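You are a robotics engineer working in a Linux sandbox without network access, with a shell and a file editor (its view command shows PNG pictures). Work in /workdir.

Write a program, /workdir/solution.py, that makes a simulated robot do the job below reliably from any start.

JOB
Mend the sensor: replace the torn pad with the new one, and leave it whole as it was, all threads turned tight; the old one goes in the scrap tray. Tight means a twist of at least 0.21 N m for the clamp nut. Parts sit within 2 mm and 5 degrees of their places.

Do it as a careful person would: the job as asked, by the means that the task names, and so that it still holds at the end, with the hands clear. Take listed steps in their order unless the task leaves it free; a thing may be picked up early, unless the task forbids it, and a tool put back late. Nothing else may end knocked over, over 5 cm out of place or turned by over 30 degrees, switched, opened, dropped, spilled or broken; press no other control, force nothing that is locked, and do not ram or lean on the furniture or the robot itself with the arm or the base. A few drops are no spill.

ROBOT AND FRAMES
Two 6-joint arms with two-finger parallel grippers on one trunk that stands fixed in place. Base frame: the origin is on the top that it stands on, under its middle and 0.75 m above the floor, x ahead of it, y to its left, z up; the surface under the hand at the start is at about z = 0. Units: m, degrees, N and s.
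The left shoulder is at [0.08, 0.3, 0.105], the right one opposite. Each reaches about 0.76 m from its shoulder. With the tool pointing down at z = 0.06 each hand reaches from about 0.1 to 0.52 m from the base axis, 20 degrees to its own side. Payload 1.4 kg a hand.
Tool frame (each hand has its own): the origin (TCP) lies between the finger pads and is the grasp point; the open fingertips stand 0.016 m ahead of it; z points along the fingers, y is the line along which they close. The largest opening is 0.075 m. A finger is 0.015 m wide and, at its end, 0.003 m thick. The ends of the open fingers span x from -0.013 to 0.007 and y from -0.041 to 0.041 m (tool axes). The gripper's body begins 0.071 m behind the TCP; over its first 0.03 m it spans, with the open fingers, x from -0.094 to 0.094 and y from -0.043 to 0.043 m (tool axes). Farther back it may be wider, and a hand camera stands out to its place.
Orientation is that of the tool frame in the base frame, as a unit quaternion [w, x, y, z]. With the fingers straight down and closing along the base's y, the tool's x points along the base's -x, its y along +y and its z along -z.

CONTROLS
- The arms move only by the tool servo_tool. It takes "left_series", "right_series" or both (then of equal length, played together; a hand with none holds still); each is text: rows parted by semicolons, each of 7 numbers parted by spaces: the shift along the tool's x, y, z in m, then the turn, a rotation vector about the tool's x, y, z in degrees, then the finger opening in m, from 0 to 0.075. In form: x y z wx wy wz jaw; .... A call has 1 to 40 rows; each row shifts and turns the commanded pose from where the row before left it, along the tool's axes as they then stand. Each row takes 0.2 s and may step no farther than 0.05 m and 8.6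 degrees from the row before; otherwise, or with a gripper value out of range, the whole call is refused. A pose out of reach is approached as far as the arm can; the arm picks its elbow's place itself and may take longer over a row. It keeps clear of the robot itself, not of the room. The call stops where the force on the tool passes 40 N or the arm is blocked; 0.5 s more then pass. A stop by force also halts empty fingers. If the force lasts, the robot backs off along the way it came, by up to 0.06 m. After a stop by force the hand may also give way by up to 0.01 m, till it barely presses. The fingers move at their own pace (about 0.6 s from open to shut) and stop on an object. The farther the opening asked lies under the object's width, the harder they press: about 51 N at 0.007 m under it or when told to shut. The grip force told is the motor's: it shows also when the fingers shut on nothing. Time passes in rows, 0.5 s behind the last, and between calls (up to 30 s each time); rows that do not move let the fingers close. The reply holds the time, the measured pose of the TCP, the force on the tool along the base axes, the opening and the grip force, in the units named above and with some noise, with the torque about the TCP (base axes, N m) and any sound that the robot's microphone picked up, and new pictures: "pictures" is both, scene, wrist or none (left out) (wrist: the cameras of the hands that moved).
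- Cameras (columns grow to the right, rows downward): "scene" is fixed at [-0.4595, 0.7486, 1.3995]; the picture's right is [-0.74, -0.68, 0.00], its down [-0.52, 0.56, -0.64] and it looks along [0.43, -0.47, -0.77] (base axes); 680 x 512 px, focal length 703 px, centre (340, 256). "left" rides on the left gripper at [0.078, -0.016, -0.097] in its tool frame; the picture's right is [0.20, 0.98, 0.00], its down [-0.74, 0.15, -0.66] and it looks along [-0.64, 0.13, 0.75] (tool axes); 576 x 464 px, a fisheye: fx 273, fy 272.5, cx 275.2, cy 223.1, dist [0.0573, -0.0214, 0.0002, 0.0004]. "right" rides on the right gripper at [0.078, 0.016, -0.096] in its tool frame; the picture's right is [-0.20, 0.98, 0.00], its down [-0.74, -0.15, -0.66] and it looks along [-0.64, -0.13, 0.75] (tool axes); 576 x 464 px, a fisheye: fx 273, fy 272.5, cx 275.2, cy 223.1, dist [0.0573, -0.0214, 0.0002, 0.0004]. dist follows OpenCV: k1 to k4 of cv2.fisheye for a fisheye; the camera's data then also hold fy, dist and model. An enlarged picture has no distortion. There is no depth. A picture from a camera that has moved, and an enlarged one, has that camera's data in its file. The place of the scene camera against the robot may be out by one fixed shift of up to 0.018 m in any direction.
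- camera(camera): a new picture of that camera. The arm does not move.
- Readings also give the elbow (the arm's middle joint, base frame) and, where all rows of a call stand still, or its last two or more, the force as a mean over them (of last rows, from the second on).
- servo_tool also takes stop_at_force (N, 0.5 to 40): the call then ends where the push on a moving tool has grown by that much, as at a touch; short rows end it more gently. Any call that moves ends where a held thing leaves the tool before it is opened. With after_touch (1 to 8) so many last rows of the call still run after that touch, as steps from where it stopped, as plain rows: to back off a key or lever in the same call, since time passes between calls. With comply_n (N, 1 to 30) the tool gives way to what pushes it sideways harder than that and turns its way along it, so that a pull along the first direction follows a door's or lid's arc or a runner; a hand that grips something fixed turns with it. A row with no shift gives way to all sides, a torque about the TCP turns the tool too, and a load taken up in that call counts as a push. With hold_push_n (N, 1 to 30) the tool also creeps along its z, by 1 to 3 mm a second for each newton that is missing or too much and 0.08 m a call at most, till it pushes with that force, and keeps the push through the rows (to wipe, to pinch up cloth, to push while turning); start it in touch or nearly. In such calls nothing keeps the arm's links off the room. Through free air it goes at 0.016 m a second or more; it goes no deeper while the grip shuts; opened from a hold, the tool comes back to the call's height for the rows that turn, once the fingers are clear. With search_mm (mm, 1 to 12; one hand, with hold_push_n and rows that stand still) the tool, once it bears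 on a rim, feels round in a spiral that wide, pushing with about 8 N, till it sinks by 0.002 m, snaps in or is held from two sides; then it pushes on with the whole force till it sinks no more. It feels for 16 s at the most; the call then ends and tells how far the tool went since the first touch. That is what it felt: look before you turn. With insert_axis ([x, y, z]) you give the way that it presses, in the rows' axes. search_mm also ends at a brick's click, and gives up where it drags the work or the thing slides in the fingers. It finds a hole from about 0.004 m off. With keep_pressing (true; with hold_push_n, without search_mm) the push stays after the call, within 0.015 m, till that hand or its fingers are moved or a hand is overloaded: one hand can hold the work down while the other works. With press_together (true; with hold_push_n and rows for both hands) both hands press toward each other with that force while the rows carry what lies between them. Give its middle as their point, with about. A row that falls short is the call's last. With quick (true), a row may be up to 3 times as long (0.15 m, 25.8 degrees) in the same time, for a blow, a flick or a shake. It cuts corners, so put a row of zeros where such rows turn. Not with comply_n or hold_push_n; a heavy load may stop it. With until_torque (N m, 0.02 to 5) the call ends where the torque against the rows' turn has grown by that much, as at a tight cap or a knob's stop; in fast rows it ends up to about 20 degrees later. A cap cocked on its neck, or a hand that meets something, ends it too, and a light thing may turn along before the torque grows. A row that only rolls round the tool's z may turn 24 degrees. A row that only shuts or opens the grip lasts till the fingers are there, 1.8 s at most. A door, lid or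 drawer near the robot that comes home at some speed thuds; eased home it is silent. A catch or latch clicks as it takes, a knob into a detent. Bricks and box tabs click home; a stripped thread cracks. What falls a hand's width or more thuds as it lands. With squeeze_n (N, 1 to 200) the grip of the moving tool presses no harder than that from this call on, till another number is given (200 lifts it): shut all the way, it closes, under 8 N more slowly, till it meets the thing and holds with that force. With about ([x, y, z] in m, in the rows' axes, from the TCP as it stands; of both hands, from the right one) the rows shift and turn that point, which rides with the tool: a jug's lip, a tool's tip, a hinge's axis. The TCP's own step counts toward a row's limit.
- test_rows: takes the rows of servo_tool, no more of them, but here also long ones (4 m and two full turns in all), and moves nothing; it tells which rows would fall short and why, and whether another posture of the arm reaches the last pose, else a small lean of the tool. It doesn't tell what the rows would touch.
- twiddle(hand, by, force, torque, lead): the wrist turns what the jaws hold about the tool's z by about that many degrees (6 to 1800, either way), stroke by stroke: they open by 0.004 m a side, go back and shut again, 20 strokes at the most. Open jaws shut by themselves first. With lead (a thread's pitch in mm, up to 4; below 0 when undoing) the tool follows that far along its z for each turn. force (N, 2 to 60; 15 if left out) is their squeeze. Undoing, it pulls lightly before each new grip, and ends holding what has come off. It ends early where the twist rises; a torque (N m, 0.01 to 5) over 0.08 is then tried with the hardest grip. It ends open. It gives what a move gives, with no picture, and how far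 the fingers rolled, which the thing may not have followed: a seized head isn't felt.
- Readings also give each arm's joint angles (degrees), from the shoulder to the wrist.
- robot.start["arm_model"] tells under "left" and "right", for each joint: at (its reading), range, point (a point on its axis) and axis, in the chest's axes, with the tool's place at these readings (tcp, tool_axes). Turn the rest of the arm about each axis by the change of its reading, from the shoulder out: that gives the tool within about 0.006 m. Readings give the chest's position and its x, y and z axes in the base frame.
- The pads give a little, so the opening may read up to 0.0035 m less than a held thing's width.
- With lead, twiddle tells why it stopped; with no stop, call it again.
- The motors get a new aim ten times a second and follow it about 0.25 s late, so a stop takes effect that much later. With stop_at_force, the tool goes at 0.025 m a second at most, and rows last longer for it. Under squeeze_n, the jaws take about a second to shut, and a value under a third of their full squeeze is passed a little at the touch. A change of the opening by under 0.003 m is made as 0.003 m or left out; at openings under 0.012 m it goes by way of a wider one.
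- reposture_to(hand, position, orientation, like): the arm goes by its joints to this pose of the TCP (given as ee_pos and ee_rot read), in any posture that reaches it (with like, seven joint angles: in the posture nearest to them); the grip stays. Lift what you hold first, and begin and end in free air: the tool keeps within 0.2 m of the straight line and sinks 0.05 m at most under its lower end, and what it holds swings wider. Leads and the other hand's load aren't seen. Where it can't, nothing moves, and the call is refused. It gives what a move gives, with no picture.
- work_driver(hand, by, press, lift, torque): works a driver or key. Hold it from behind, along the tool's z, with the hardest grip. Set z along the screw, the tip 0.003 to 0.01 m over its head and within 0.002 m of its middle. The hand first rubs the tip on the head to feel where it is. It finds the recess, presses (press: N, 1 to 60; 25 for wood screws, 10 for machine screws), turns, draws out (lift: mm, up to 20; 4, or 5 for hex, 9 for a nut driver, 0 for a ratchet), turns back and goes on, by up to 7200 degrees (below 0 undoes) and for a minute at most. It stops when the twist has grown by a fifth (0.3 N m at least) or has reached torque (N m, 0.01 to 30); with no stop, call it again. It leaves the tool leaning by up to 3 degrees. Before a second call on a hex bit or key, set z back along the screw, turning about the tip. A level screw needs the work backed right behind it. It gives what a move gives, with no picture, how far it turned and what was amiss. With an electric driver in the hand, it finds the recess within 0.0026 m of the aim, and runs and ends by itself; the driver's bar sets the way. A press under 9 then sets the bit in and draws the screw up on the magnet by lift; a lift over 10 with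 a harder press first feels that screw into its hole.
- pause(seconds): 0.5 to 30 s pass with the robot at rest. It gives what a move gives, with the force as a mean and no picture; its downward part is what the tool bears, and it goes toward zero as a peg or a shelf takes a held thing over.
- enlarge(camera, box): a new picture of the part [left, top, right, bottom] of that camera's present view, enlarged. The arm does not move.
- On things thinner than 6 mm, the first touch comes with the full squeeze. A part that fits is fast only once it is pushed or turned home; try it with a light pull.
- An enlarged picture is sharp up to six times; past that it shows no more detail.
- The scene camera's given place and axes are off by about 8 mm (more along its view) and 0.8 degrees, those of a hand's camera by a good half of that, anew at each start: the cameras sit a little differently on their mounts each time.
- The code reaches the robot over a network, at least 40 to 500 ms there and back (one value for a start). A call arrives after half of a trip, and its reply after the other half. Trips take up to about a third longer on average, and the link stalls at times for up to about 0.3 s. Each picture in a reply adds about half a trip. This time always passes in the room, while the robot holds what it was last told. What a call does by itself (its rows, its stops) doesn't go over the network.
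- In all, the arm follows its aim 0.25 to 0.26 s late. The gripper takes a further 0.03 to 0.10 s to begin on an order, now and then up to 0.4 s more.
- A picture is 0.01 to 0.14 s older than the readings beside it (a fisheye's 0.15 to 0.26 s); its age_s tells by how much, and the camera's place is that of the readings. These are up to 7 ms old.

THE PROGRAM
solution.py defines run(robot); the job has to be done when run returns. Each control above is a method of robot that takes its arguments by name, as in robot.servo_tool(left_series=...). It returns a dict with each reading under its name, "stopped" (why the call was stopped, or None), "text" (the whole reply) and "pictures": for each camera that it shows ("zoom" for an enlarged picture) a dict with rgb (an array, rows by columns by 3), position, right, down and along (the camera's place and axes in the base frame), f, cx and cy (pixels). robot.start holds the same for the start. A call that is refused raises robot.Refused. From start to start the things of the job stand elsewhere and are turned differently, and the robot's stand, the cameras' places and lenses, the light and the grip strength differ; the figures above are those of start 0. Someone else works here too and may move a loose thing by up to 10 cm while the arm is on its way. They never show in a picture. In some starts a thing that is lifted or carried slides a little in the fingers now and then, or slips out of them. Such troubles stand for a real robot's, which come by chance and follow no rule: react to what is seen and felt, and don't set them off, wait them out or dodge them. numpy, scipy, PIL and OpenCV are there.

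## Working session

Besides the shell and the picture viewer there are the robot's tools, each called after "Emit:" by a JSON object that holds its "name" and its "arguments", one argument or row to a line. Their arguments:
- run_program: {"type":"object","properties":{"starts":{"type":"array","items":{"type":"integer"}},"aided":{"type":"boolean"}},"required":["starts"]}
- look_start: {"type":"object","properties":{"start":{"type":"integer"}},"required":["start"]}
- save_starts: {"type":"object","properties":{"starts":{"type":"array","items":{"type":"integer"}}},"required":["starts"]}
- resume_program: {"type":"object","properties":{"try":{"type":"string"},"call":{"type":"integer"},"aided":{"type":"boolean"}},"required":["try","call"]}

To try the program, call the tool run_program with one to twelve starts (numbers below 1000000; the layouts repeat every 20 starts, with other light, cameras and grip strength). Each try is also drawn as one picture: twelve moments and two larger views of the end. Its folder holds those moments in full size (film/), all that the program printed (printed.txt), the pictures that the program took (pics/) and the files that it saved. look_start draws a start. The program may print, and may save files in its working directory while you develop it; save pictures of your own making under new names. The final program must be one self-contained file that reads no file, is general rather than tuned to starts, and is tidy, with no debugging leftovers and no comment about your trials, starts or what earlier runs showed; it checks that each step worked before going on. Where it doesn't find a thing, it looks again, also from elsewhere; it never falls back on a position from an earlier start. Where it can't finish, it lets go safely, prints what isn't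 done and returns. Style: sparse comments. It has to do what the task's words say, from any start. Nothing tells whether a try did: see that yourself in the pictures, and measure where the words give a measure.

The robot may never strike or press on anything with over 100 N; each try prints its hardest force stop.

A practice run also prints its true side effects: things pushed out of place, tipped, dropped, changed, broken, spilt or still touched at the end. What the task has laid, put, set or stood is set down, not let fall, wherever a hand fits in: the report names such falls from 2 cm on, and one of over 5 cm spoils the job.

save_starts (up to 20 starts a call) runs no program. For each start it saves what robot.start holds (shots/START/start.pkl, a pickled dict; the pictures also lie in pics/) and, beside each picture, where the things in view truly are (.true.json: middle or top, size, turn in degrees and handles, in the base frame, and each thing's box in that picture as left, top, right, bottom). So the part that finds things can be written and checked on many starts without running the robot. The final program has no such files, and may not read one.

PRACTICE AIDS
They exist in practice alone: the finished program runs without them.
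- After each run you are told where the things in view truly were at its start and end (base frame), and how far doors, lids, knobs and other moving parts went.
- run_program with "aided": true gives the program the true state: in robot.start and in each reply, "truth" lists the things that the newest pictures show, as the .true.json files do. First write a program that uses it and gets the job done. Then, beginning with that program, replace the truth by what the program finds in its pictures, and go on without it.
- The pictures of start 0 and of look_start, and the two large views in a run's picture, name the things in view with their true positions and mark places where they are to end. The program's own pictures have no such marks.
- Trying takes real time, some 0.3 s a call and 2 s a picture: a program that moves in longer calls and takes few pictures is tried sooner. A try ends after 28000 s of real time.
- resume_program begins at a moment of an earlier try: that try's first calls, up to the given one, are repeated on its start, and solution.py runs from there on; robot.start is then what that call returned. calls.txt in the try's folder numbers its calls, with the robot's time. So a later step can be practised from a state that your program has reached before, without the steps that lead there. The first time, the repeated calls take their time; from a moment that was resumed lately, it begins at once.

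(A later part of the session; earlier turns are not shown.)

Emit:
{"name": "run_program", "arguments": {
  "starts": [164,165,166,167,168,169,170,171,172,173,174,175]
}}

```text
start 164: the program ran to its end; ended at 1342 s after 750 calls; force stops 0; side effects: none; picture: runs/033_start164/film.png
truly, at the start (base frame, m): touch sensor middle [0.214, 0.164, 0.032], turned -100.0 degrees; pad middle [0.311, 0.461, 0.009], turned -9.0 degrees; clamp frame middle [0.214, 0.164, 0.052], turned -100.0 degrees; clamp nut middle [0.222, 0.21, 0.063], turned -100.0 degrees; clamp nut middle [0.206, 0.119, 0.063], turned -100.0 degrees; torn pad middle [0.214, 0.164, 0.052], turned -100.0 degrees; scrap top [0.322, -0.265, 0.004], turned -83.0 degrees; kitting board middle [0.385, 0.35, 0.004], turned -107.0 degrees; scrap tray middle [0.322, -0.265, 0.013], turned -83.0 degrees; small white box middle [0.531, 0.451, 0.034], turned -90.0 degrees; violet test lamp middle [0.486, -0.486, 0.042], turned 142.0 degrees; test lamp switch middle [0.467, -0.511, 0.03], turned to 7.0 degrees (shut -7.0, open 7.0); leaflet middle [0.539, -0.023, 0.133], turned -95.0 degrees; tracker power switch middle [0.495, -0.65, 0.051], turned to -7.0 degrees (shut -7.0, open 7.0); log key middle [0.495, -0.7, 0.048], slid to -0.0 (shut 0.0, open 0.005)
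truly, at the end (base frame, m): touch sensor middle [0.215, 0.165, 0.032], turned -100.0 degrees; pad middle [0.215, 0.165, 0.052], turned -100.0 degrees; clamp frame middle [0.216, 0.165, 0.051], turned -101.0 degrees; clamp nut middle [0.223, 0.21, 0.063], turned 157.0 degrees; clamp nut middle [0.207, 0.119, 0.063], turned 144.0 degrees; torn pad middle [0.327, -0.268, 0.013], turned -180.0 degrees; scrap top [0.323, -0.265, 0.004], turned -83.0 degrees; grey lead middle [0.126, -0.594, 0.011]; kitting board middle [0.385, 0.35, 0.004], turned -107.0 degrees; scrap tray middle [0.323, -0.265, 0.013], turned -83.0 degrees; grey plug middle [0.028, -0.57, 0.015], turned -90.0 degrees; grey plug middle [0.028, -0.618, 0.015], turned -90.0 degrees; violet test lamp middle [0.486, -0.486, 0.042], turned 142.0 degrees; yellow lead middle [0.125, -0.688, 0.011]; yellow plug middle [0.028, -0.664, 0.015], turned -90.0 degrees; small white box middle [0.531, 0.451, 0.034], turned -90.0 degrees
truly, parts that move: test lamp switch turns from -7 (shut) to 7 (open) degrees: 7 at the start, 7 to 7 on the way, 7 at the end; tracker power switch turns from -7 (shut) to 7 (open) degrees: -7 at the start, -7 to -7 on the way, -7 at the end; log key slides from 0 (shut) to 5 (open) mm: -0 at the start, -0 to -0 on the way, -0 at the end; table scale tare button slides from 0 (shut) to 2 (open) mm: -0 at the start, -0 to -0 on the way, -0 at the end; calibration key slides from 0 (shut) to 5 (open) mm: -0 at the start, -0 to -0 on the way, -0 at the end
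Looking again: the clamp frame does not go in
The sensor is mended.

start 165: the program ran to its end; ended at 1111 s after 718 calls; force stops 0; side effects: none; picture: runs/033_start165/film.png
truly, at the start (base frame, m): touch sensor middle [0.277, 0.047, 0.032], turned -54.0 degrees; pad middle [0.241, 0.278, 0.017], turned 43.0 degrees; clamp frame middle [0.277, 0.047, 0.052], turned -54.0 degrees; clamp nut middle [0.25, 0.085, 0.063], turned -54.0 degrees; clamp nut middle [0.303, 0.01, 0.063], turned -54.0 degrees; torn pad middle [0.277, 0.047, 0.052], turned -54.0 degrees; scrap top [0.296, -0.301, 0.004], turned -106.0 degrees; scrap tray middle [0.296, -0.301, 0.013], turned -106.0 degrees; small white box middle [0.481, 0.401, 0.034], turned -90.0 degrees; kitting board middle [0.267, 0.303, 0.004], turned -104.0 degrees; violet test lamp middle [0.436, -0.536, 0.042], turned 142.0 degrees; test lamp switch middle [0.417, -0.561, 0.03], turned to 7.0 degrees (shut -7.0, open 7.0); leaflet middle [0.509, -0.011, 0.133], turned -88.0 degrees; mailer box lid middle [0.74, -0.097, 0.075], turned to -0.0 degrees (shut 0.0, open 125.0); tracker power switch middle [0.445, -0.7, 0.051], turned to -7.0 degrees (shut -7.0, open 7.0); blue marker box middle [0.665, -0.62, 0.034], turned -102.0 degrees
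truly, at the end (base frame, m): touch sensor middle [0.277, 0.047, 0.032], turned -54.0 degrees; pad middle [0.277, 0.047, 0.052], turned -55.0 degrees; clamp frame middle [0.277, 0.047, 0.051], turned -55.0 degrees; clamp nut middle [0.25, 0.084, 0.063], turned 52.0 degrees; clamp nut middle [0.304, 0.01, 0.063], turned 111.0 degrees; torn pad middle [0.296, -0.301, 0.013], turned -121.0 degrees; scrap top [0.296, -0.301, 0.004], turned -106.0 degrees; kitting board middle [0.266, 0.303, 0.004], turned -104.0 degrees; scrap tray middle [0.296, -0.301, 0.013], turned -106.0 degrees; test lamp switch middle [0.417, -0.561, 0.03], turned to 7.0 degrees (shut -7.0, open 7.0); grey lead middle [0.076, -0.644, 0.011]; table scale tare button middle [0.194, 0.67, 0.019], slid to -0.0 (shut 0.0, open 0.002); small white box middle [0.481, 0.401, 0.034], turned -90.0 degrees; violet test lamp middle [0.436, -0.536, 0.042], turned 142.0 degrees; grey plug middle [-0.022, -0.62, 0.015], turned -90.0 degrees; table scale middle [0.28, 0.725, 0.009], turned -90.0 degrees
truly, parts that move: test lamp switch turns from -7 (shut) to 7 (open) degrees: 7 at the start, 7 to 7 on the way, 7 at the end; mailer box lid turns from 0 (shut) to 125 (open) degrees: -0 at the start, -0 to -0 on the way, -0 at the end; tracker power switch turns from -7 (shut) to 7 (open) degrees: -7 at the start, -7 to -7 on the way, -7 at the end; table scale tare button slides from 0 (shut) to 2 (open) mm: -0 at the start, -0 to -0 on the way, -0 at the end
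The sensor is mended.

start 166: the program ran to its end; ended at 1098 s after 691 calls; force stops 0; side effects: none; picture: runs/033_start166/film.png
truly, at the start (base frame, m): touch sensor middle [0.319, -0.09, 0.032], turned -130.0 degrees; pad middle [0.415, 0.252, 0.017], turned -113.0 degrees; clamp frame middle [0.319, -0.09, 0.052], turned -130.0 degrees; clamp nut middle [0.349, -0.054, 0.063], turned -130.0 degrees; clamp nut middle [0.29, -0.125, 0.063], turned -130.0 degrees; torn pad middle [0.319, -0.09, 0.052], turned -130.0 degrees; scrap top [0.319, -0.322, 0.004], turned -66.0 degrees; scrap tray middle [0.319, -0.322, 0.013], turned -66.0 degrees; kitting board middle [0.384, 0.197, 0.004], turned -79.0 degrees; small white box middle [0.531, 0.351, 0.034], turned -90.0 degrees; leaflet middle [0.547, -0.122, 0.133], turned -85.0 degrees; violet test lamp middle [0.486, -0.586, 0.042], turned 142.0 degrees; test lamp switch middle [0.467, -0.611, 0.03], turned to 7.0 degrees (shut -7.0, open 7.0); table scale middle [0.33, 0.675, 0.009], turned -90.0 degrees; mailer box lid middle [0.79, -0.147, 0.075], turned to -0.0 degrees (shut 0.0, open 125.0)
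truly, at the end (base frame, m): touch sensor middle [0.321, -0.09, 0.032], turned -131.0 degrees; pad middle [0.322, -0.09, 0.052], turned -131.0 degrees; clamp frame middle [0.322, -0.09, 0.051], turned -131.0 degrees; clamp nut middle [0.352, -0.055, 0.063], turned 103.0 degrees; clamp nut middle [0.291, -0.124, 0.063], turned -139.0 degrees; torn pad middle [0.321, -0.323, 0.013], turned 119.0 degrees; scrap top [0.319, -0.322, 0.004], turned -66.0 degrees; scrap tray middle [0.319, -0.322, 0.013], turned -66.0 degrees; table scale tare button middle [0.244, 0.62, 0.019], slid to -0.0 (shut 0.0, open 0.002); grey lead middle [0.126, -0.694, 0.011]; table scale middle [0.33, 0.675, 0.009], turned -90.0 degrees; grey plug middle [0.028, -0.67, 0.015], turned -90.0 degrees; kitting board middle [0.384, 0.197, 0.004], turned -79.0 degrees; test lamp switch middle [0.467, -0.611, 0.03], turned to 7.0 degrees (shut -7.0, open 7.0); small white box middle [0.531, 0.351, 0.034], turned -90.0 degrees; violet test lamp middle [0.486, -0.586, 0.042], turned 142.0 degrees
truly, parts that move: test lamp switch turns from -7 (shut) to 7 (open) degrees: 7 at the start, 7 to 7 on the way, 7 at the end; mailer box lid turns from 0 (shut) to 125 (open) degrees: -0 at the start, -0 to -0 on the way, -0 at the end; table scale tare button slides from 0 (shut) to 2 (open) mm: -0 at the start, -0 to -0 on the way, -0 at the end
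The sensor is mended.

start 167: the program ran to its end; ended at 1224 s after 678 calls; force stops 0; side effects: none; picture: runs/033_start167/film.png
truly, at the start (base frame, m): touch sensor middle [0.311, 0.038, 0.032], turned -128.0 degrees; pad middle [0.301, 0.362, 0.014], turned 77.0 degrees; clamp frame middle [0.311, 0.038, 0.052], turned -128.0 degrees; clamp nut middle [0.339, 0.074, 0.063], turned -128.0 degrees; clamp nut middle [0.282, 0.002, 0.063], turned -128.0 degrees; torn pad middle [0.311, 0.038, 0.052], turned -128.0 degrees; scrap top [0.311, -0.312, 0.004], turned -99.0 degrees; small white box middle [0.481, 0.351, 0.034], turned -90.0 degrees; scrap tray middle [0.311, -0.312, 0.013], turned -99.0 degrees; kitting board middle [0.293, 0.27, 0.004], turned -108.0 degrees; leaflet middle [0.525, -0.05, 0.133], turned -90.0 degrees; violet test lamp middle [0.436, -0.586, 0.042], turned 142.0 degrees; test lamp switch middle [0.417, -0.611, 0.03], turned to 7.0 degrees (shut -7.0, open 7.0); mailer box lid middle [0.74, -0.147, 0.075], turned to -0.0 degrees (shut 0.0, open 125.0); table scale middle [0.28, 0.675, 0.009], turned -90.0 degrees; large mailer box middle [0.772, -0.148, 0.041], turned -91.0 degrees
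truly, at the end (base frame, m): touch sensor middle [0.311, 0.038, 0.032], turned -128.0 degrees; pad middle [0.312, 0.038, 0.052], turned -128.0 degrees; clamp frame middle [0.312, 0.038, 0.051], turned -128.0 degrees; clamp nut middle [0.339, 0.074, 0.063], turned 7.0 degrees; clamp nut middle [0.283, 0.002, 0.063], turned 15.0 degrees; torn pad middle [0.312, -0.312, 0.013], turned 180.0 degrees; scrap top [0.311, -0.312, 0.004], turned -99.0 degrees; scrap tray middle [0.311, -0.312, 0.013], turned -99.0 degrees; kitting board middle [0.293, 0.27, 0.004], turned -108.0 degrees; table scale middle [0.28, 0.675, 0.009], turned -90.0 degrees; test lamp switch middle [0.417, -0.611, 0.03], turned to 7.0 degrees (shut -7.0, open 7.0); violet test lamp middle [0.436, -0.586, 0.042], turned 142.0 degrees; small white box middle [0.481, 0.351, 0.034], turned -90.0 degrees; grey lead middle [0.076, -0.694, 0.011]; grey plug middle [-0.022, -0.67, 0.015], turned -90.0 degrees; grey plug middle [-0.022, -0.718, 0.015], turned -90.0 degrees
truly, parts that move: test lamp switch turns from -7 (shut) to 7 (open) degrees: 7 at the start, 7 to 7 on the way, 7 at the end; mailer box lid turns from 0 (shut) to 125 (open) degrees: -0 at the start, -0 to -0 on the way, -0 at the end; tracker power switch turns from -7 (shut) to 7 (open) degrees: -7 at the start, -7 to -7 on the way, -7 at the end; log key slides from 0 (shut) to 5 (open) mm: -0 at the start, -0 to -0 on the way, -0 at the end; table scale tare button slides from 0 (shut) to 2 (open) mm: -0 at the start, -0 to -0 on the way, -0 at the end
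The sensor is mended.

start 168: the program ran to its end; ended at 1331 s after 711 calls; force stops 0; side effects: none; picture: runs/033_start168/film.png
truly, at the start (base frame, m): touch sensor middle [0.304, -0.062, 0.032], turned -71.0 degrees; pad middle [0.4, 0.158, 0.016], turned -72.0 degrees; clamp frame middle [0.304, -0.062, 0.052], turned -71.0 degrees; clamp nut middle [0.289, -0.018, 0.063], turned -71.0 degrees; clamp nut middle [0.319, -0.105, 0.063], turned -71.0 degrees; torn pad middle [0.304, -0.062, 0.052], turned -71.0 degrees; scrap top [0.351, -0.289, 0.004], turned -92.0 degrees; scrap tray middle [0.351, -0.289, 0.013], turned -92.0 degrees; kitting board middle [0.331, 0.225, 0.004], turned -84.0 degrees; small white box middle [0.531, 0.351, 0.034], turned -90.0 degrees; leaflet middle [0.546, -0.112, 0.133], turned -95.0 degrees; violet test lamp middle [0.486, -0.586, 0.042], turned 142.0 degrees; test lamp switch middle [0.467, -0.611, 0.03], turned to 7.0 degrees (shut -7.0, open 7.0); table scale middle [0.33, 0.675, 0.009], turned -90.0 degrees; mailer box lid middle [0.79, -0.147, 0.075], turned to -0.0 degrees (shut 0.0, open 125.0)
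truly, at the end (base frame, m): touch sensor middle [0.305, -0.061, 0.032], turned -72.0 degrees; pad middle [0.305, -0.061, 0.052], turned -72.0 degrees; clamp frame middle [0.305, -0.06, 0.051], turned -71.0 degrees; clamp nut middle [0.291, -0.018, 0.063], turned 94.0 degrees; clamp nut middle [0.32, -0.105, 0.063], turned -75.0 degrees; torn pad middle [0.351, -0.29, 0.013], turned -90.0 degrees; scrap top [0.351, -0.289, 0.004], turned -92.0 degrees; table scale tare button middle [0.244, 0.62, 0.019], slid to -0.0 (shut 0.0, open 0.002); scrap tray middle [0.351, -0.289, 0.013], turned -92.0 degrees; kitting board middle [0.331, 0.225, 0.004], turned -84.0 degrees; table scale middle [0.33, 0.675, 0.009], turned -90.0 degrees; grey lead middle [0.126, -0.694, 0.011]; test lamp switch middle [0.467, -0.611, 0.03], turned to 7.0 degrees (shut -7.0, open 7.0); violet test lamp middle [0.486, -0.586, 0.042], turned 142.0 degrees; grey plug middle [0.028, -0.67, 0.015], turned -90.0 degrees; small white box middle [0.531, 0.351, 0.034], turned -90.0 degrees
truly, parts that move: test lamp switch turns from -7 (shut) to 7 (open) degrees: 7 at the start, 7 to 7 on the way, 7 at the end; mailer box lid turns from 0 (shut) to 125 (open) degrees: -0 at the start, -0 to -0 on the way, -0 at the end; tracker power switch turns from -7 (shut) to 7 (open) degrees: -7 at the start, -7 to -7 on the way, -7 at the end; table scale tare button slides from 0 (shut) to 2 (open) mm: -0 at the start, -0 to -0 on the way, -0 at the end
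Looking again: the clamp frame slipped out of the fingers
Looking again: the clamp nut slipped out of the fingers
The sensor is mended.

start 169: the program ran to its end; ended at 1457 s after 752 calls; force stops 0; side effects: none; picture: runs/033_start169/film.png
truly, at the start (base frame, m): touch sensor middle [0.215, -0.018, 0.032], turned -131.0 degrees; pad middle [0.273, 0.138, 0.009], turned 25.0 degrees; clamp frame middle [0.215, -0.018, 0.052], turned -131.0 degrees; clamp nut middle [0.245, 0.016, 0.063], turned -131.0 degrees; clamp nut middle [0.185, -0.053, 0.063], turned -131.0 degrees; torn pad middle [0.215, -0.018, 0.052], turned -131.0 degrees; scrap top [0.258, -0.347, 0.004], turned -95.0 degrees; small white box middle [0.481, 0.351, 0.034], turned -90.0 degrees; kitting board middle [0.295, 0.286, 0.004], turned -111.0 degrees; leaflet middle [0.504, -0.055, 0.133], turned -93.0 degrees; scrap tray middle [0.258, -0.347, 0.013], turned -95.0 degrees; mailer box lid middle [0.74, -0.147, 0.075], turned to -0.0 degrees (shut 0.0, open 125.0); violet test lamp middle [0.436, -0.586, 0.042], turned 142.0 degrees; large mailer box middle [0.772, -0.148, 0.041], turned -91.0 degrees; test lamp switch middle [0.417, -0.611, 0.03], turned to 7.0 degrees (shut -7.0, open 7.0); table scale middle [0.28, 0.675, 0.009], turned -90.0 degrees
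truly, at the end (base frame, m): touch sensor middle [0.215, -0.019, 0.032], turned -131.0 degrees; pad middle [0.215, -0.018, 0.052], turned -131.0 degrees; clamp frame middle [0.215, -0.019, 0.051], turned -131.0 degrees; clamp nut middle [0.246, 0.016, 0.063], turned 137.0 degrees; clamp nut middle [0.185, -0.053, 0.063], turned 134.0 degrees; torn pad middle [0.26, -0.352, 0.013], turned 151.0 degrees; scrap top [0.258, -0.347, 0.004], turned -95.0 degrees; scrap tray middle [0.258, -0.347, 0.013], turned -95.0 degrees; kitting board middle [0.295, 0.286, 0.004], turned -111.0 degrees; table scale tare button middle [0.194, 0.62, 0.019], slid to -0.0 (shut 0.0, open 0.002); test lamp switch middle [0.417, -0.611, 0.03], turned to 7.0 degrees (shut -7.0, open 7.0); violet test lamp middle [0.436, -0.586, 0.042], turned 142.0 degrees; table scale middle [0.28, 0.675, 0.009], turned -90.0 degrees; small white box middle [0.481, 0.351, 0.034], turned -90.0 degrees; grey lead middle [0.076, -0.694, 0.011]; grey plug middle [-0.022, -0.67, 0.015], turned -90.0 degrees
truly, parts that move: mailer box lid turns from 0 (shut) to 125 (open) degrees: -0 at the start, -0 to -0 on the way, -0 at the end; test lamp switch turns from -7 (shut) to 7 (open) degrees: 7 at the start, 7 to 7 on the way, 7 at the end; table scale tare button slides from 0 (shut) to 2 (open) mm: -0 at the start, -0 to -0 on the way, -0 at the end; tracker power switch turns from -7 (shut) to 7 (open) degrees: -7 at the start, -7 to -7 on the way, -7 at the end
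Looking again: the clamp nut slipped out of the fingers
The sensor is mended.

start 170: the program ran to its end; ended at 1252 s after 798 calls; force stops 0; side effects: none; picture: runs/033_start170/film.png
truly, at the start (base frame, m): touch sensor middle [0.279, 0.006, 0.032], turned -32.0 degrees; pad middle [0.278, 0.362, 0.017], turned -130.0 degrees; clamp frame middle [0.279, 0.006, 0.052], turned -32.0 degrees; clamp nut middle [0.24, 0.03, 0.063], turned -32.0 degrees; clamp nut middle [0.318, -0.018, 0.063], turned -32.0 degrees; torn pad middle [0.279, 0.006, 0.052], turned -32.0 degrees; scrap top [0.346, -0.21, 0.004], turned -106.0 degrees; kitting board middle [0.294, 0.311, 0.004], turned -124.0 degrees; scrap tray middle [0.346, -0.21, 0.013], turned -106.0 degrees; small white box middle [0.481, 0.451, 0.034], turned -90.0 degrees; leaflet middle [0.519, 0.127, 0.133], turned -91.0 degrees; violet test lamp middle [0.436, -0.486, 0.042], turned 142.0 degrees; test lamp switch middle [0.417, -0.511, 0.03], turned to 7.0 degrees (shut -7.0, open 7.0); tracker power switch middle [0.445, -0.65, 0.051], turned to -7.0 degrees (shut -7.0, open 7.0); blue marker box middle [0.665, -0.57, 0.034], turned -102.0 degrees; log key middle [0.445, -0.7, 0.048], slid to -0.0 (shut 0.0, open 0.005)
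truly, at the end (base frame, m): touch sensor middle [0.28, 0.006, 0.032], turned -32.0 degrees; pad middle [0.28, 0.006, 0.052], turned 148.0 degrees; clamp frame middle [0.28, 0.005, 0.051], turned -32.0 degrees; clamp nut middle [0.241, 0.03, 0.063], turned -136.0 degrees; clamp nut middle [0.319, -0.018, 0.063], turned -36.0 degrees; torn pad middle [0.345, -0.213, 0.013], turned -119.0 degrees; scrap top [0.346, -0.21, 0.004], turned -106.0 degrees; kitting board middle [0.294, 0.311, 0.004], turned -124.0 degrees; test lamp switch middle [0.417, -0.511, 0.03], turned to 7.0 degrees (shut -7.0, open 7.0); violet test lamp middle [0.436, -0.486, 0.042], turned 142.0 degrees; grey lead middle [0.076, -0.594, 0.011]; small white box middle [0.481, 0.451, 0.034], turned -90.0 degrees; scrap tray middle [0.346, -0.21, 0.013], turned -106.0 degrees; table scale tare button middle [0.194, 0.72, 0.019], slid to -0.0 (shut 0.0, open 0.002); tracker power switch middle [0.445, -0.65, 0.051], turned to -7.0 degrees (shut -7.0, open 7.0); grey plug middle [-0.022, -0.57, 0.015], turned -90.0 degrees
truly, parts that move: test lamp switch turns from -7 (shut) to 7 (open) degrees: 7 at the start, 7 to 7 on the way, 7 at the end; tracker power switch turns from -7 (shut) to 7 (open) degrees: -7 at the start, -7 to -7 on the way, -7 at the end; log key slides from 0 (shut) to 5 (open) mm: -0 at the start, -0 to -0 on the way, -0 at the end; table scale tare button slides from 0 (shut) to 2 (open) mm: -0 at the start, -0 to -0 on the way, -0 at the end; calibration key slides from 0 (shut) to 5 (open) mm: -0 at the start, -0 to -0 on the way, -0 at the end; record key slides from 0 (shut) to 5 (open) mm: -0 at the start, -0 to -0 on the way, -0 at the end; mailer box lid turns from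 0 (shut) to 125 (open) degrees: -0 at the start, -0 to -0 on the way, -0 at the end
Looking again: the new pad is not where it was
Looking again: the clamp nut does not go in
Looking again: the clamp nut does not go in
Looking again: the clamp nut lies badly in the fingers
The sensor is mended.

start 171: the program ran to its end; ended at 1245 s after 726 calls; force stops 0; side effects: none; picture: runs/033_start171/film.png
truly, at the start (base frame, m): touch sensor middle [0.357, 0.054, 0.032], turned -82.0 degrees; pad middle [0.405, 0.238, 0.009], turned 77.0 degrees; clamp frame middle [0.357, 0.054, 0.052], turned -82.0 degrees; clamp nut middle [0.35, 0.1, 0.063], turned -82.0 degrees; clamp nut middle [0.363, 0.009, 0.063], turned -82.0 degrees; torn pad middle [0.357, 0.054, 0.052], turned -82.0 degrees; scrap top [0.323, -0.255, 0.004], turned -128.0 degrees; scrap tray middle [0.323, -0.255, 0.013], turned -128.0 degrees; kitting board middle [0.298, 0.381, 0.004], turned -73.0 degrees; small white box middle [0.531, 0.451, 0.034], turned -90.0 degrees; violet test lamp middle [0.486, -0.486, 0.042], turned 142.0 degrees; test lamp switch middle [0.467, -0.511, 0.03], turned to 7.0 degrees (shut -7.0, open 7.0); leaflet middle [0.563, 0.001, 0.133], turned -93.0 degrees; tracker power switch middle [0.495, -0.65, 0.051], turned to -7.0 degrees (shut -7.0, open 7.0); grey lead middle [0.126, -0.594, 0.011]; log key middle [0.495, -0.7, 0.048], slid to -0.0 (shut 0.0, open 0.005)
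truly, at the end (base frame, m): touch sensor middle [0.357, 0.054, 0.032], turned -82.0 degrees; pad middle [0.357, 0.054, 0.052], turned 97.0 degrees; clamp frame middle [0.357, 0.055, 0.051], turned -83.0 degrees; clamp nut middle [0.351, 0.1, 0.063], turned 62.0 degrees; clamp nut middle [0.363, 0.009, 0.063], turned 148.0 degrees; torn pad middle [0.328, -0.257, 0.013], turned 179.0 degrees; scrap top [0.323, -0.255, 0.004], turned -128.0 degrees; kitting board middle [0.298, 0.381, 0.004], turned -73.0 degrees; grey lead middle [0.126, -0.594, 0.011]; scrap tray middle [0.323, -0.255, 0.013], turned -128.0 degrees; grey plug middle [0.028, -0.57, 0.015], turned -90.0 degrees; test lamp switch middle [0.467, -0.511, 0.03], turned to 7.0 degrees (shut -7.0, open 7.0); violet test lamp middle [0.486, -0.486, 0.042], turned 142.0 degrees; grey plug middle [0.028, -0.618, 0.015], turned -90.0 degrees; yellow lead middle [0.125, -0.688, 0.011]; small white box middle [0.531, 0.451, 0.034], turned -90.0 degrees
truly, parts that move: test lamp switch turns from -7 (shut) to 7 (open) degrees: 7 at the start, 7 to 7 on the way, 7 at the end; tracker power switch turns from -7 (shut) to 7 (open) degrees: -7 at the start, -7 to -7 on the way, -7 at the end; log key slides from 0 (shut) to 5 (open) mm: -0 at the start, -0 to -0 on the way, -0 at the end; table scale tare button slides from 0 (shut) to 2 (open) mm: -0 at the start, -0 to -0 on the way, -0 at the end; mailer box lid turns from 0 (shut) to 125 (open) degrees: -0 at the start, -0 to -0 on the way, -0 at the end
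Looking again: the clamp nut slipped out of the fingers
The sensor is mended.

start 172: the program ran to its end; ended at 2238 s after 1201 calls; force stops 2, the hardest at 46 N; side effects: none; picture: runs/033_start172/film.png
truly, at the start (base frame, m): touch sensor middle [0.164, -0.037, 0.032], turned -60.0 degrees; pad middle [0.272, 0.297, 0.017], turned 62.0 degrees; clamp frame middle [0.164, -0.037, 0.052], turned -60.0 degrees; clamp nut middle [0.141, 0.003, 0.063], turned -60.0 degrees; clamp nut middle [0.187, -0.077, 0.063], turned -60.0 degrees; torn pad middle [0.164, -0.037, 0.052], turned -60.0 degrees; scrap top [0.315, -0.282, 0.004], turned -94.0 degrees; scrap tray middle [0.315, -0.282, 0.013], turned -94.0 degrees; small white box middle [0.481, 0.401, 0.034], turned -90.0 degrees; kitting board middle [0.263, 0.225, 0.004], turned -99.0 degrees; violet test lamp middle [0.436, -0.536, 0.042], turned 142.0 degrees; test lamp switch middle [0.417, -0.561, 0.03], turned to 7.0 degrees (shut -7.0, open 7.0); leaflet middle [0.509, -0.014, 0.133], turned -92.0 degrees; mailer box lid middle [0.74, -0.097, 0.075], turned to -0.0 degrees (shut 0.0, open 125.0); tracker power switch middle [0.445, -0.7, 0.051], turned to -7.0 degrees (shut -7.0, open 7.0); blue marker box middle [0.665, -0.62, 0.034], turned -102.0 degrees
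truly, at the end (base frame, m): touch sensor middle [0.166, -0.035, 0.032], turned -60.0 degrees; pad middle [0.166, -0.035, 0.052], turned -60.0 degrees; clamp frame middle [0.166, -0.035, 0.051], turned -60.0 degrees; clamp nut middle [0.143, 0.005, 0.063], turned 93.0 degrees; clamp nut middle [0.189, -0.075, 0.063], turned -117.0 degrees; torn pad middle [0.091, -0.053, 0.01], turned -50.0 degrees; scrap top [0.315, -0.282, 0.004], turned -94.0 degrees; scrap tray middle [0.315, -0.282, 0.013], turned -94.0 degrees; kitting board middle [0.263, 0.225, 0.004], turned -99.0 degrees; test lamp switch middle [0.417, -0.561, 0.03], turned to 7.0 degrees (shut -7.0, open 7.0); violet test lamp middle [0.436, -0.536, 0.042], turned 142.0 degrees; grey lead middle [0.076, -0.644, 0.011]; small white box middle [0.481, 0.401, 0.034], turned -90.0 degrees; table scale middle [0.28, 0.725, 0.009], turned -90.0 degrees; grey plug middle [-0.022, -0.62, 0.015], turned -90.0 degrees; grey plug middle [-0.022, -0.668, 0.015], turned -90.0 degrees
truly, parts that move: test lamp switch turns from -7 (shut) to 7 (open) degrees: 7 at the start, 7 to 7 on the way, 7 at the end; mailer box lid turns from 0 (shut) to 125 (open) degrees: -0 at the start, -0 to -0 on the way, -0 at the end; tracker power switch turns from -7 (shut) to 7 (open) degrees: -7 at the start, -7 to -7 on the way, -7 at the end; log key slides from 0 (shut) to 5 (open) mm: -0 at the start, -0 to -0 on the way, -0 at the end; table scale tare button slides from 0 (shut) to 2 (open) mm: -0 at the start, -0 to -0 on the way, -0 at the end
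Looking again: the clamp frame slipped out of the fingers
Looking again: the scrap tray is not where it was
Looking again: the scrap tray is not where it was
Looking again: the scrap tray is not where it was
Looking again: the scrap tray is not where it was
Looking again: the scrap tray is not where it was
Looking again: the scrap tray is not where it was
Looking again: the scrap tray is not where it was
Looking again: the scrap tray is not where it was
Looking again: the torn pad slipped out of the fingers
Looking again: the left arm was stopped: stopped in row 7 (left hand): the force on the tool passed its limit at 46 N (the readings are from after the stop); the commanded pose is now the measured one
Looking again: the left arm was stopped: stopped in row 8 (left hand): the force on the tool passed its limit at 42 N (the readings are from after the stop); the commanded pose is now the measured one
Looking again: the clamp nut does not go in
Looking again: the torn pad is not where it was
Looking again: the right hand met something
Looking again: the right hand met something
Looking again: the right hand met something
Looking again: the right hand met something
Looking again: the right hand met something
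Looking again: the right hand met something
Looking again: the right hand met something
Looking again: the right hand met something
Looking again: the right hand met something
Looking again: the right hand met something
Looking again: the right hand met something
Looking again: the right hand met something
Looking again: the right hand met something
Looking again: the right hand met something
Gave up: a step went wrong again and again. Not done: stand the torn pad up, put the torn pad in the tray, check the work.

start 173: the program ran to its end; ended at 1407 s after 1022 calls; force stops 0; side effects: none; picture: runs/033_start173/film.png
truly, at the start (base frame, m): touch sensor middle [0.378, -0.008, 0.032], turned -102.0 degrees; pad middle [0.299, 0.254, 0.017], turned -100.0 degrees; clamp frame middle [0.378, -0.008, 0.052], turned -102.0 degrees; clamp nut middle [0.387, 0.037, 0.063], turned -102.0 degrees; clamp nut middle [0.368, -0.053, 0.063], turned -102.0 degrees; torn pad middle [0.378, -0.008, 0.052], turned -102.0 degrees; scrap top [0.406, -0.413, 0.004], turned -102.0 degrees; small white box middle [0.531, 0.301, 0.034], turned -90.0 degrees; scrap tray middle [0.406, -0.413, 0.013], turned -102.0 degrees; kitting board middle [0.306, 0.2, 0.004], turned -108.0 degrees; leaflet middle [0.575, -0.1, 0.133], turned -90.0 degrees; table scale tare button middle [0.244, 0.57, 0.019], slid to -0.0 (shut 0.0, open 0.002); table scale middle [0.33, 0.625, 0.009], turned -90.0 degrees; violet test lamp middle [0.486, -0.636, 0.042], turned 142.0 degrees; test lamp switch middle [0.467, -0.661, 0.03], turned to 7.0 degrees (shut -7.0, open 7.0); mailer box lid middle [0.79, -0.197, 0.075], turned to -0.0 degrees (shut 0.0, open 125.0)
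truly, at the end (base frame, m): touch sensor middle [0.377, -0.008, 0.032], turned -101.0 degrees; pad middle [0.377, -0.007, 0.052], turned 79.0 degrees; clamp frame middle [0.377, -0.008, 0.051], turned -102.0 degrees; clamp nut middle [0.386, 0.037, 0.063], turned -36.0 degrees; clamp nut middle [0.368, -0.053, 0.063], turned -139.0 degrees; torn pad middle [0.404, -0.411, 0.013], turned 87.0 degrees; scrap top [0.406, -0.413, 0.004], turned -102.0 degrees; table scale tare button middle [0.244, 0.57, 0.019], slid to -0.0 (shut 0.0, open 0.002); scrap tray middle [0.406, -0.413, 0.013], turned -102.0 degrees; table scale middle [0.33, 0.625, 0.009], turned -90.0 degrees; kitting board middle [0.307, 0.2, 0.004], turned -109.0 degrees; grey lead middle [0.126, -0.744, 0.011]; small white box middle [0.531, 0.301, 0.034], turned -90.0 degrees; grey plug middle [0.028, -0.72, 0.015], turned -90.0 degrees; test lamp switch middle [0.467, -0.661, 0.03], turned to 7.0 degrees (shut -7.0, open 7.0); violet test lamp middle [0.486, -0.636, 0.042], turned 142.0 degrees
truly, parts that move: table scale tare button slides from 0 (shut) to 2 (open) mm: -0 at the start, -0 to -0 on the way, -0 at the end; test lamp switch turns from -7 (shut) to 7 (open) degrees: 7 at the start, 7 to 7 on the way, 7 at the end; mailer box lid turns from 0 (shut) to 125 (open) degrees: -0 at the start, -0 to -0 on the way, -0 at the end; tracker power switch turns from -7 (shut) to 7 (open) degrees: -7 at the start, -7 to -7 on the way, -7 at the end
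The sensor is mended.

start 174: the program ran to its end; ended at 1090 s after 701 calls; force stops 0; side effects: none; picture: runs/033_start174/film.png
truly, at the start (base frame, m): touch sensor middle [0.319, -0.003, 0.032], turned -28.0 degrees; pad middle [0.407, 0.337, 0.017], turned -95.0 degrees; clamp frame middle [0.319, -0.003, 0.052], turned -28.0 degrees; clamp nut middle [0.278, 0.018, 0.063], turned -28.0 degrees; clamp nut middle [0.359, -0.025, 0.063], turned -28.0 degrees; torn pad middle [0.319, -0.003, 0.052], turned -28.0 degrees; scrap top [0.364, -0.256, 0.004], turned -57.0 degrees; scrap tray middle [0.364, -0.256, 0.013], turned -57.0 degrees; kitting board middle [0.363, 0.348, 0.004], turned -80.0 degrees; small white box middle [0.531, 0.451, 0.034], turned -90.0 degrees; violet test lamp middle [0.486, -0.486, 0.042], turned 142.0 degrees; test lamp switch middle [0.467, -0.511, 0.03], turned to 7.0 degrees (shut -7.0, open 7.0); leaflet middle [0.561, 0.067, 0.133], turned -90.0 degrees; tracker power switch middle [0.495, -0.65, 0.051], turned to -7.0 degrees (shut -7.0, open 7.0); grey lead middle [0.126, -0.594, 0.011]; log key middle [0.495, -0.7, 0.048], slid to -0.0 (shut 0.0, open 0.005)
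truly, at the end (base frame, m): touch sensor middle [0.319, -0.003, 0.032], turned -27.0 degrees; pad middle [0.32, -0.003, 0.052], turned 153.0 degrees; clamp frame middle [0.32, -0.004, 0.051], turned -28.0 degrees; clamp nut middle [0.278, 0.018, 0.063], turned -8.0 degrees; clamp nut middle [0.36, -0.024, 0.063], turned -65.0 degrees; torn pad middle [0.365, -0.257, 0.013], turned -85.0 degrees; scrap top [0.364, -0.256, 0.004], turned -57.0 degrees; grey lead middle [0.126, -0.594, 0.011]; kitting board middle [0.363, 0.348, 0.004], turned -80.0 degrees; test lamp switch middle [0.467, -0.511, 0.03], turned to 7.0 degrees (shut -7.0, open 7.0); scrap tray middle [0.364, -0.256, 0.013], turned -57.0 degrees; violet test lamp middle [0.486, -0.486, 0.042], turned 142.0 degrees; grey plug middle [0.028, -0.57, 0.015], turned -90.0 degrees; yellow lead middle [0.125, -0.688, 0.011]; grey plug middle [0.028, -0.618, 0.015], turned -90.0 degrees; tracker power switch middle [0.495, -0.65, 0.051], turned to -7.0 degrees (shut -7.0, open 7.0)
truly, parts that move: test lamp switch turns from -7 (shut) to 7 (open) degrees: 7 at the start, 7 to 7 on the way, 7 at the end; tracker power switch turns from -7 (shut) to 7 (open) degrees: -7 at the start, -7 to -7 on the way, -7 at the end; log key slides from 0 (shut) to 5 (open) mm: -0 at the start, -0 to -0 on the way, -0 at the end; table scale tare button slides from 0 (shut) to 2 (open) mm: -0 at the start, -0 to -0 on the way, -0 at the end; mailer box lid turns from 0 (shut) to 125 (open) degrees: -0 at the start, -0 to -0 on the way, -0 at the end
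The sensor is mended.

start 175: the program ran to its end; ended at 1146 s after 673 calls; force stops 0; side effects: none; picture: runs/033_start175/film.png
truly, at the start (base frame, m): touch sensor middle [0.235, 0.011, 0.032], turned -65.0 degrees; pad middle [0.287, 0.405, 0.016], turned -14.0 degrees; clamp frame middle [0.235, 0.012, 0.052], turned -65.0 degrees; clamp nut middle [0.216, 0.053, 0.063], turned -65.0 degrees; clamp nut middle [0.254, -0.03, 0.063], turned -65.0 degrees; torn pad middle [0.235, 0.011, 0.052], turned -65.0 degrees; scrap top [0.325, -0.217, 0.004], turned -103.0 degrees; scrap tray middle [0.325, -0.217, 0.013], turned -103.0 degrees; kitting board middle [0.254, 0.312, 0.004], turned -68.0 degrees; leaflet middle [0.494, 0.122, 0.133], turned -92.0 degrees; small white box middle [0.481, 0.451, 0.034], turned -90.0 degrees; violet test lamp middle [0.436, -0.486, 0.042], turned 142.0 degrees; test lamp switch middle [0.417, -0.511, 0.03], turned to 7.0 degrees (shut -7.0, open 7.0); tracker power switch middle [0.445, -0.65, 0.051], turned to -7.0 degrees (shut -7.0, open 7.0); blue marker box middle [0.665, -0.57, 0.034], turned -102.0 degrees; log key middle [0.445, -0.7, 0.048], slid to -0.0 (shut 0.0, open 0.005)
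truly, at the end (base frame, m): touch sensor middle [0.236, 0.012, 0.032], turned -65.0 degrees; pad middle [0.236, 0.011, 0.052], turned -64.0 degrees; clamp frame middle [0.236, 0.012, 0.051], turned -64.0 degrees; clamp nut middle [0.216, 0.053, 0.063], turned -164.0 degrees; clamp nut middle [0.255, -0.03, 0.063], turned 111.0 degrees; torn pad middle [0.326, -0.214, 0.013], turned -121.0 degrees; scrap top [0.325, -0.218, 0.004], turned -103.0 degrees; kitting board middle [0.254, 0.312, 0.004], turned -68.0 degrees; test lamp switch middle [0.417, -0.511, 0.03], turned to 7.0 degrees (shut -7.0, open 7.0); grey lead middle [0.076, -0.594, 0.011]; violet test lamp middle [0.436, -0.486, 0.042], turned 142.0 degrees; scrap tray middle [0.325, -0.218, 0.013], turned -103.0 degrees; small white box middle [0.481, 0.451, 0.034], turned -90.0 degrees; grey plug middle [-0.022, -0.57, 0.015], turned -90.0 degrees; table scale tare button middle [0.194, 0.72, 0.019], slid to -0.0 (shut 0.0, open 0.002); yellow lead middle [0.075, -0.688, 0.011]
truly, parts that move: test lamp switch turns from -7 (shut) to 7 (open) degrees: 7 at the start, 7 to 7 on the way, 7 at the end; tracker power switch turns from -7 (shut) to 7 (open) degrees: -7 at the start, -7 to -7 on the way, -7 at the end; log key slides from 0 (shut) to 5 (open) mm: -0 at the start, -0 to -0 on the way, -0 at the end; table scale tare button slides from 0 (shut) to 2 (open) mm: -0 at the start, -0 to -0 on the way, -0 at the end; mailer box lid turns from 0 (shut) to 125 (open) degrees: -0 at the start, -0 to -0 on the way, -0 at the end
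The sensor is mended.
```

View /workdir/runs/033_start172/film.png

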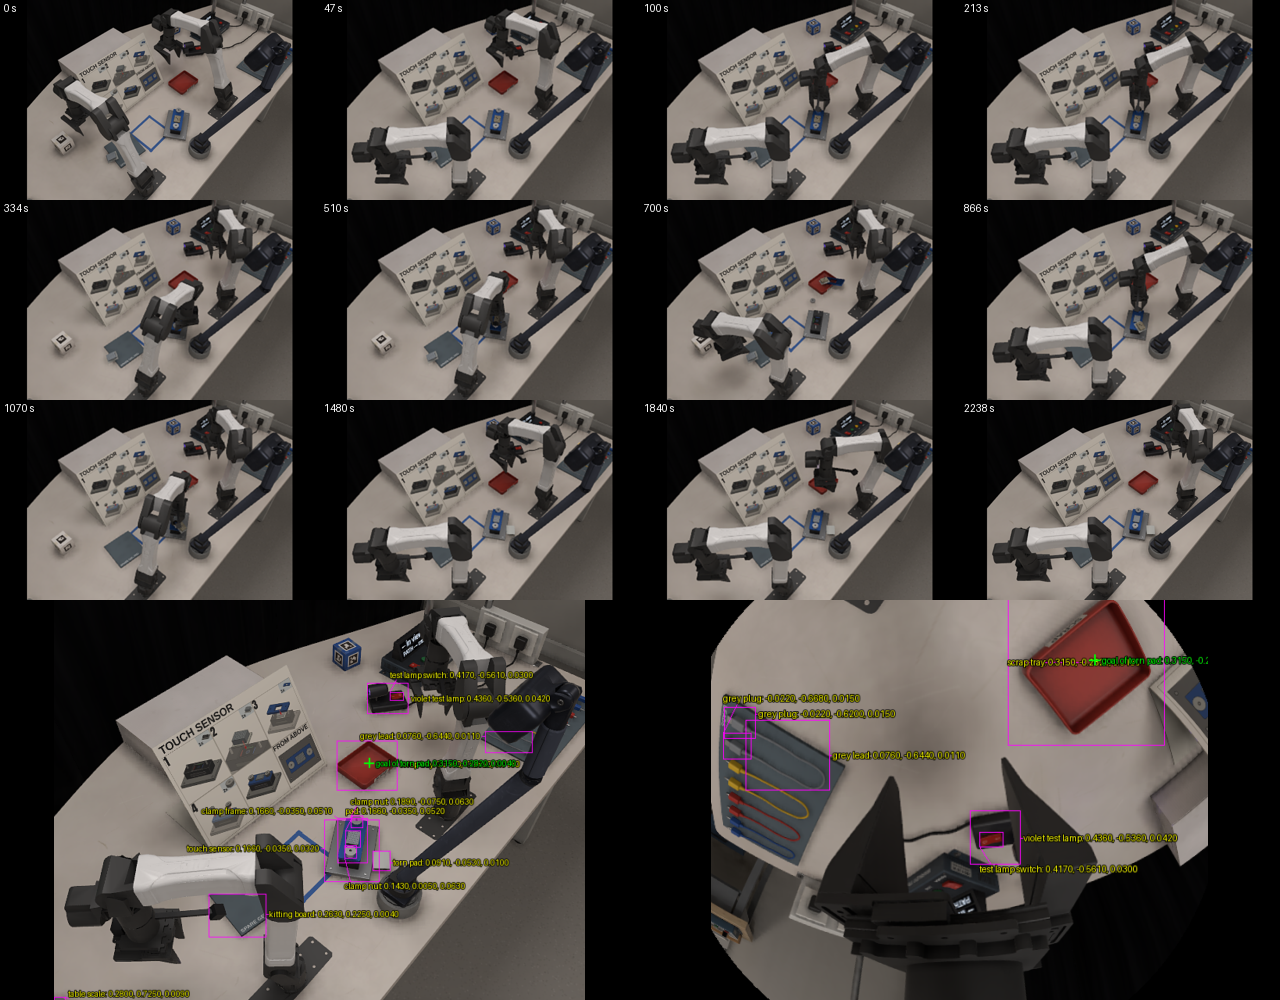

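```bash
cd /workdir; sed -n 280,355p src/60_job.py; ls runs/033_start172; head -c 1500 runs/033_start172/calls.txt; ls runs/033_start172/pics | wc -l
```

```text
        part.misses.clear()
        if caught and hand.feel(1, (part.entry + 3) * MM, 3 * MM):
            hand.wiggle(hand.aim, 1.5 * MM)
            if hand.feel(1, (part.entry + 3) * MM):
                raise Failed('the %s is stuck' % part.name)

    def fetch(self, part, hands, goals):
        """Get a part into one of the hands that reaches one of the goals, by way of the other hand if need be."""
        hand = self.holder(part)
        if hand and (hand not in hands or self.best_goal(hand, goals) is None):
            self.park(hand, self.hands)
        if not self.holder(part):
            choice = self.plan(part, hands, goals)
            if choice is None:
                self.park(self.lift(part), self.hands)
                choice = self.plan(part, hands, goals)
            if choice is None:
                raise Failed('no hand can bring the %s to its place' % part.name)
            self.take(part, *choice)
        return self.holder(part)

    def lift(self, part):
        if not self.holder(part):
            self.take(part, *self.choose(part))
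        return self.holder(part)

    def release(self, hand):
        part, hand.held = hand.held, None
        part.pose = hand.pose @ part.hold
        hand.relax()
        hand.grip(min(hand.width + 0.018, OPEN))
        hand.move(lifted(hand.aim, 0.028), 0.005)

    def hover(self, hand, point, height):
        """Bring the held part over a point, turned as suits the arm. Gives the pose for it there, or None."""
        for lie in hand.held.lies():
            goals = [pose(point, yaw=yaw) @ lie for yaw in range(0, 360, 30)]
            best = self.best_goal(hand, goals)
            if best is not None:
                self.go(hand, lifted(goals[best], height) @ inv(hand.held.hold))
                return goals[best]
        return None

    def set_down(self, hand, point):
        """Lower the held part by touch; tells whether it came to rest at the point's height."""
        part = hand.held
        if self.hover(hand, point, 0.038) is None:
            return False
        self.check_hold(hand)
        goal = self.hover(hand, point, 0.016)
        if goal is None or not hand.feel(-1, 0.035) or (hand.pose @ part.hold - goal)[2, 3] > 0.012:
            return False
        self.release(hand)
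        self.locate(hand, part)
        return True

    def find_room(self, hand, hands, part):
        """Look for bare table where all of the given hands reach a part."""
        near = np.mean([hand.home[:2, 3] for hand in hands], 0)
        for point in sorted(LOOKOUTS, key=lambda p: np.linalg.norm(p[:2] - near))[:6]:
            spot = self.free_spot(hands, part)
            self.survey(hand, hand.viewpoint(point if spot is None else np.r_[spot, 0]))
            if spot is not None and self.free_spot(hands, part) is not None:
                return
        raise Failed('there is no room for the %s' % part.name)

    def park(self, hand, hands):
        part = hand.held
        for _ in range(4):
            if self.free_spot(hands, part) is None:
                self.find_room(hand, hands, part)
            spot = self.free_spot(hands, part)
            if self.set_down(hand, (*spot, 0)):
                return
            self.bare[np.linalg.norm(GRID - spot, axis=-1) < 0.03] = False
        raise Failed('the %s could not be set down' % part.name)
calls.txt
film
film.png
pics
printed.txt
solution.py
1 2.7 s servo_tool
2 5.5 s servo_tool
3 5.6 s enlarge
4 11.2 s servo_tool
5 11.3 s camera
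6 12.1 s enlarge
7 16.2 s servo_tool
8 16.4 s enlarge
9 20.9 s servo_tool
10 21.0 s enlarge
11 21.5 s enlarge
12 28.3 s servo_tool
13 33.5 s servo_tool
14 33.6 s camera
15 34.5 s enlarge
16 38.5 s servo_tool
17 38.6 s enlarge
18 43.1 s servo_tool
19 43.3 s enlarge
20 46.6 s servo_tool
21 46.8 s camera
22 47.6 s enlarge
23 50.4 s servo_tool
24 52.7 s servo_tool
25 52.8 s camera
26 53.1 s enlarge
27 56.0 s servo_tool
28 59.9 s servo_tool
29 60.1 s camera
30 67.6 s servo_tool
31 69.1 s servo_tool
32 69.3 s enlarge
33 70.8 s servo_tool
34 75.0 s servo_tool
35 76.4 s servo_tool
36 76.6 s enlarge
37 78.2 s servo_tool
38 82.3 s servo_tool
39 83.8 s servo_tool
40 84.0 s enlarge
41 86.8 s servo_tool
42 87.0 s enlarge
43 88.4 s servo_tool
44 89.5 s servo_tool
45 94.2 s servo_tool
46 95.3 s servo_tool
47 100.0 s servo_tool
48 100.2 s enlarge
49 101.6 s servo_tool
50 102.7 s servo_tool
51 103.9 s servo_tool
52 108.7 s servo_tool
53 109.8 s servo_tool
54 114.5 s servo_tool
55 114.7 s enlarge
56 116.0 s servo_tool
57 117.2 s servo_tool
58 118.3 s servo_tool
59 123.0 s servo_tool
60 124.1 s servo_tool
61 128.8 s servo_tool
62 129.0 s enlarge
63 130.4 s servo_tool
64 131.4 s servo_tool
65 136.2 s servo_tool
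66 137.3 s servo_tool
67 142.0 s servo_tool
68 142.2 s enlarge
69 143.6 s servo_tool
70 144.7 s servo_tool
71 145.7 s servo_tool
72 150.5 s servo_tool
73 151.5 s servo_tool
74 156.3 s servo_tool
75 1764
```

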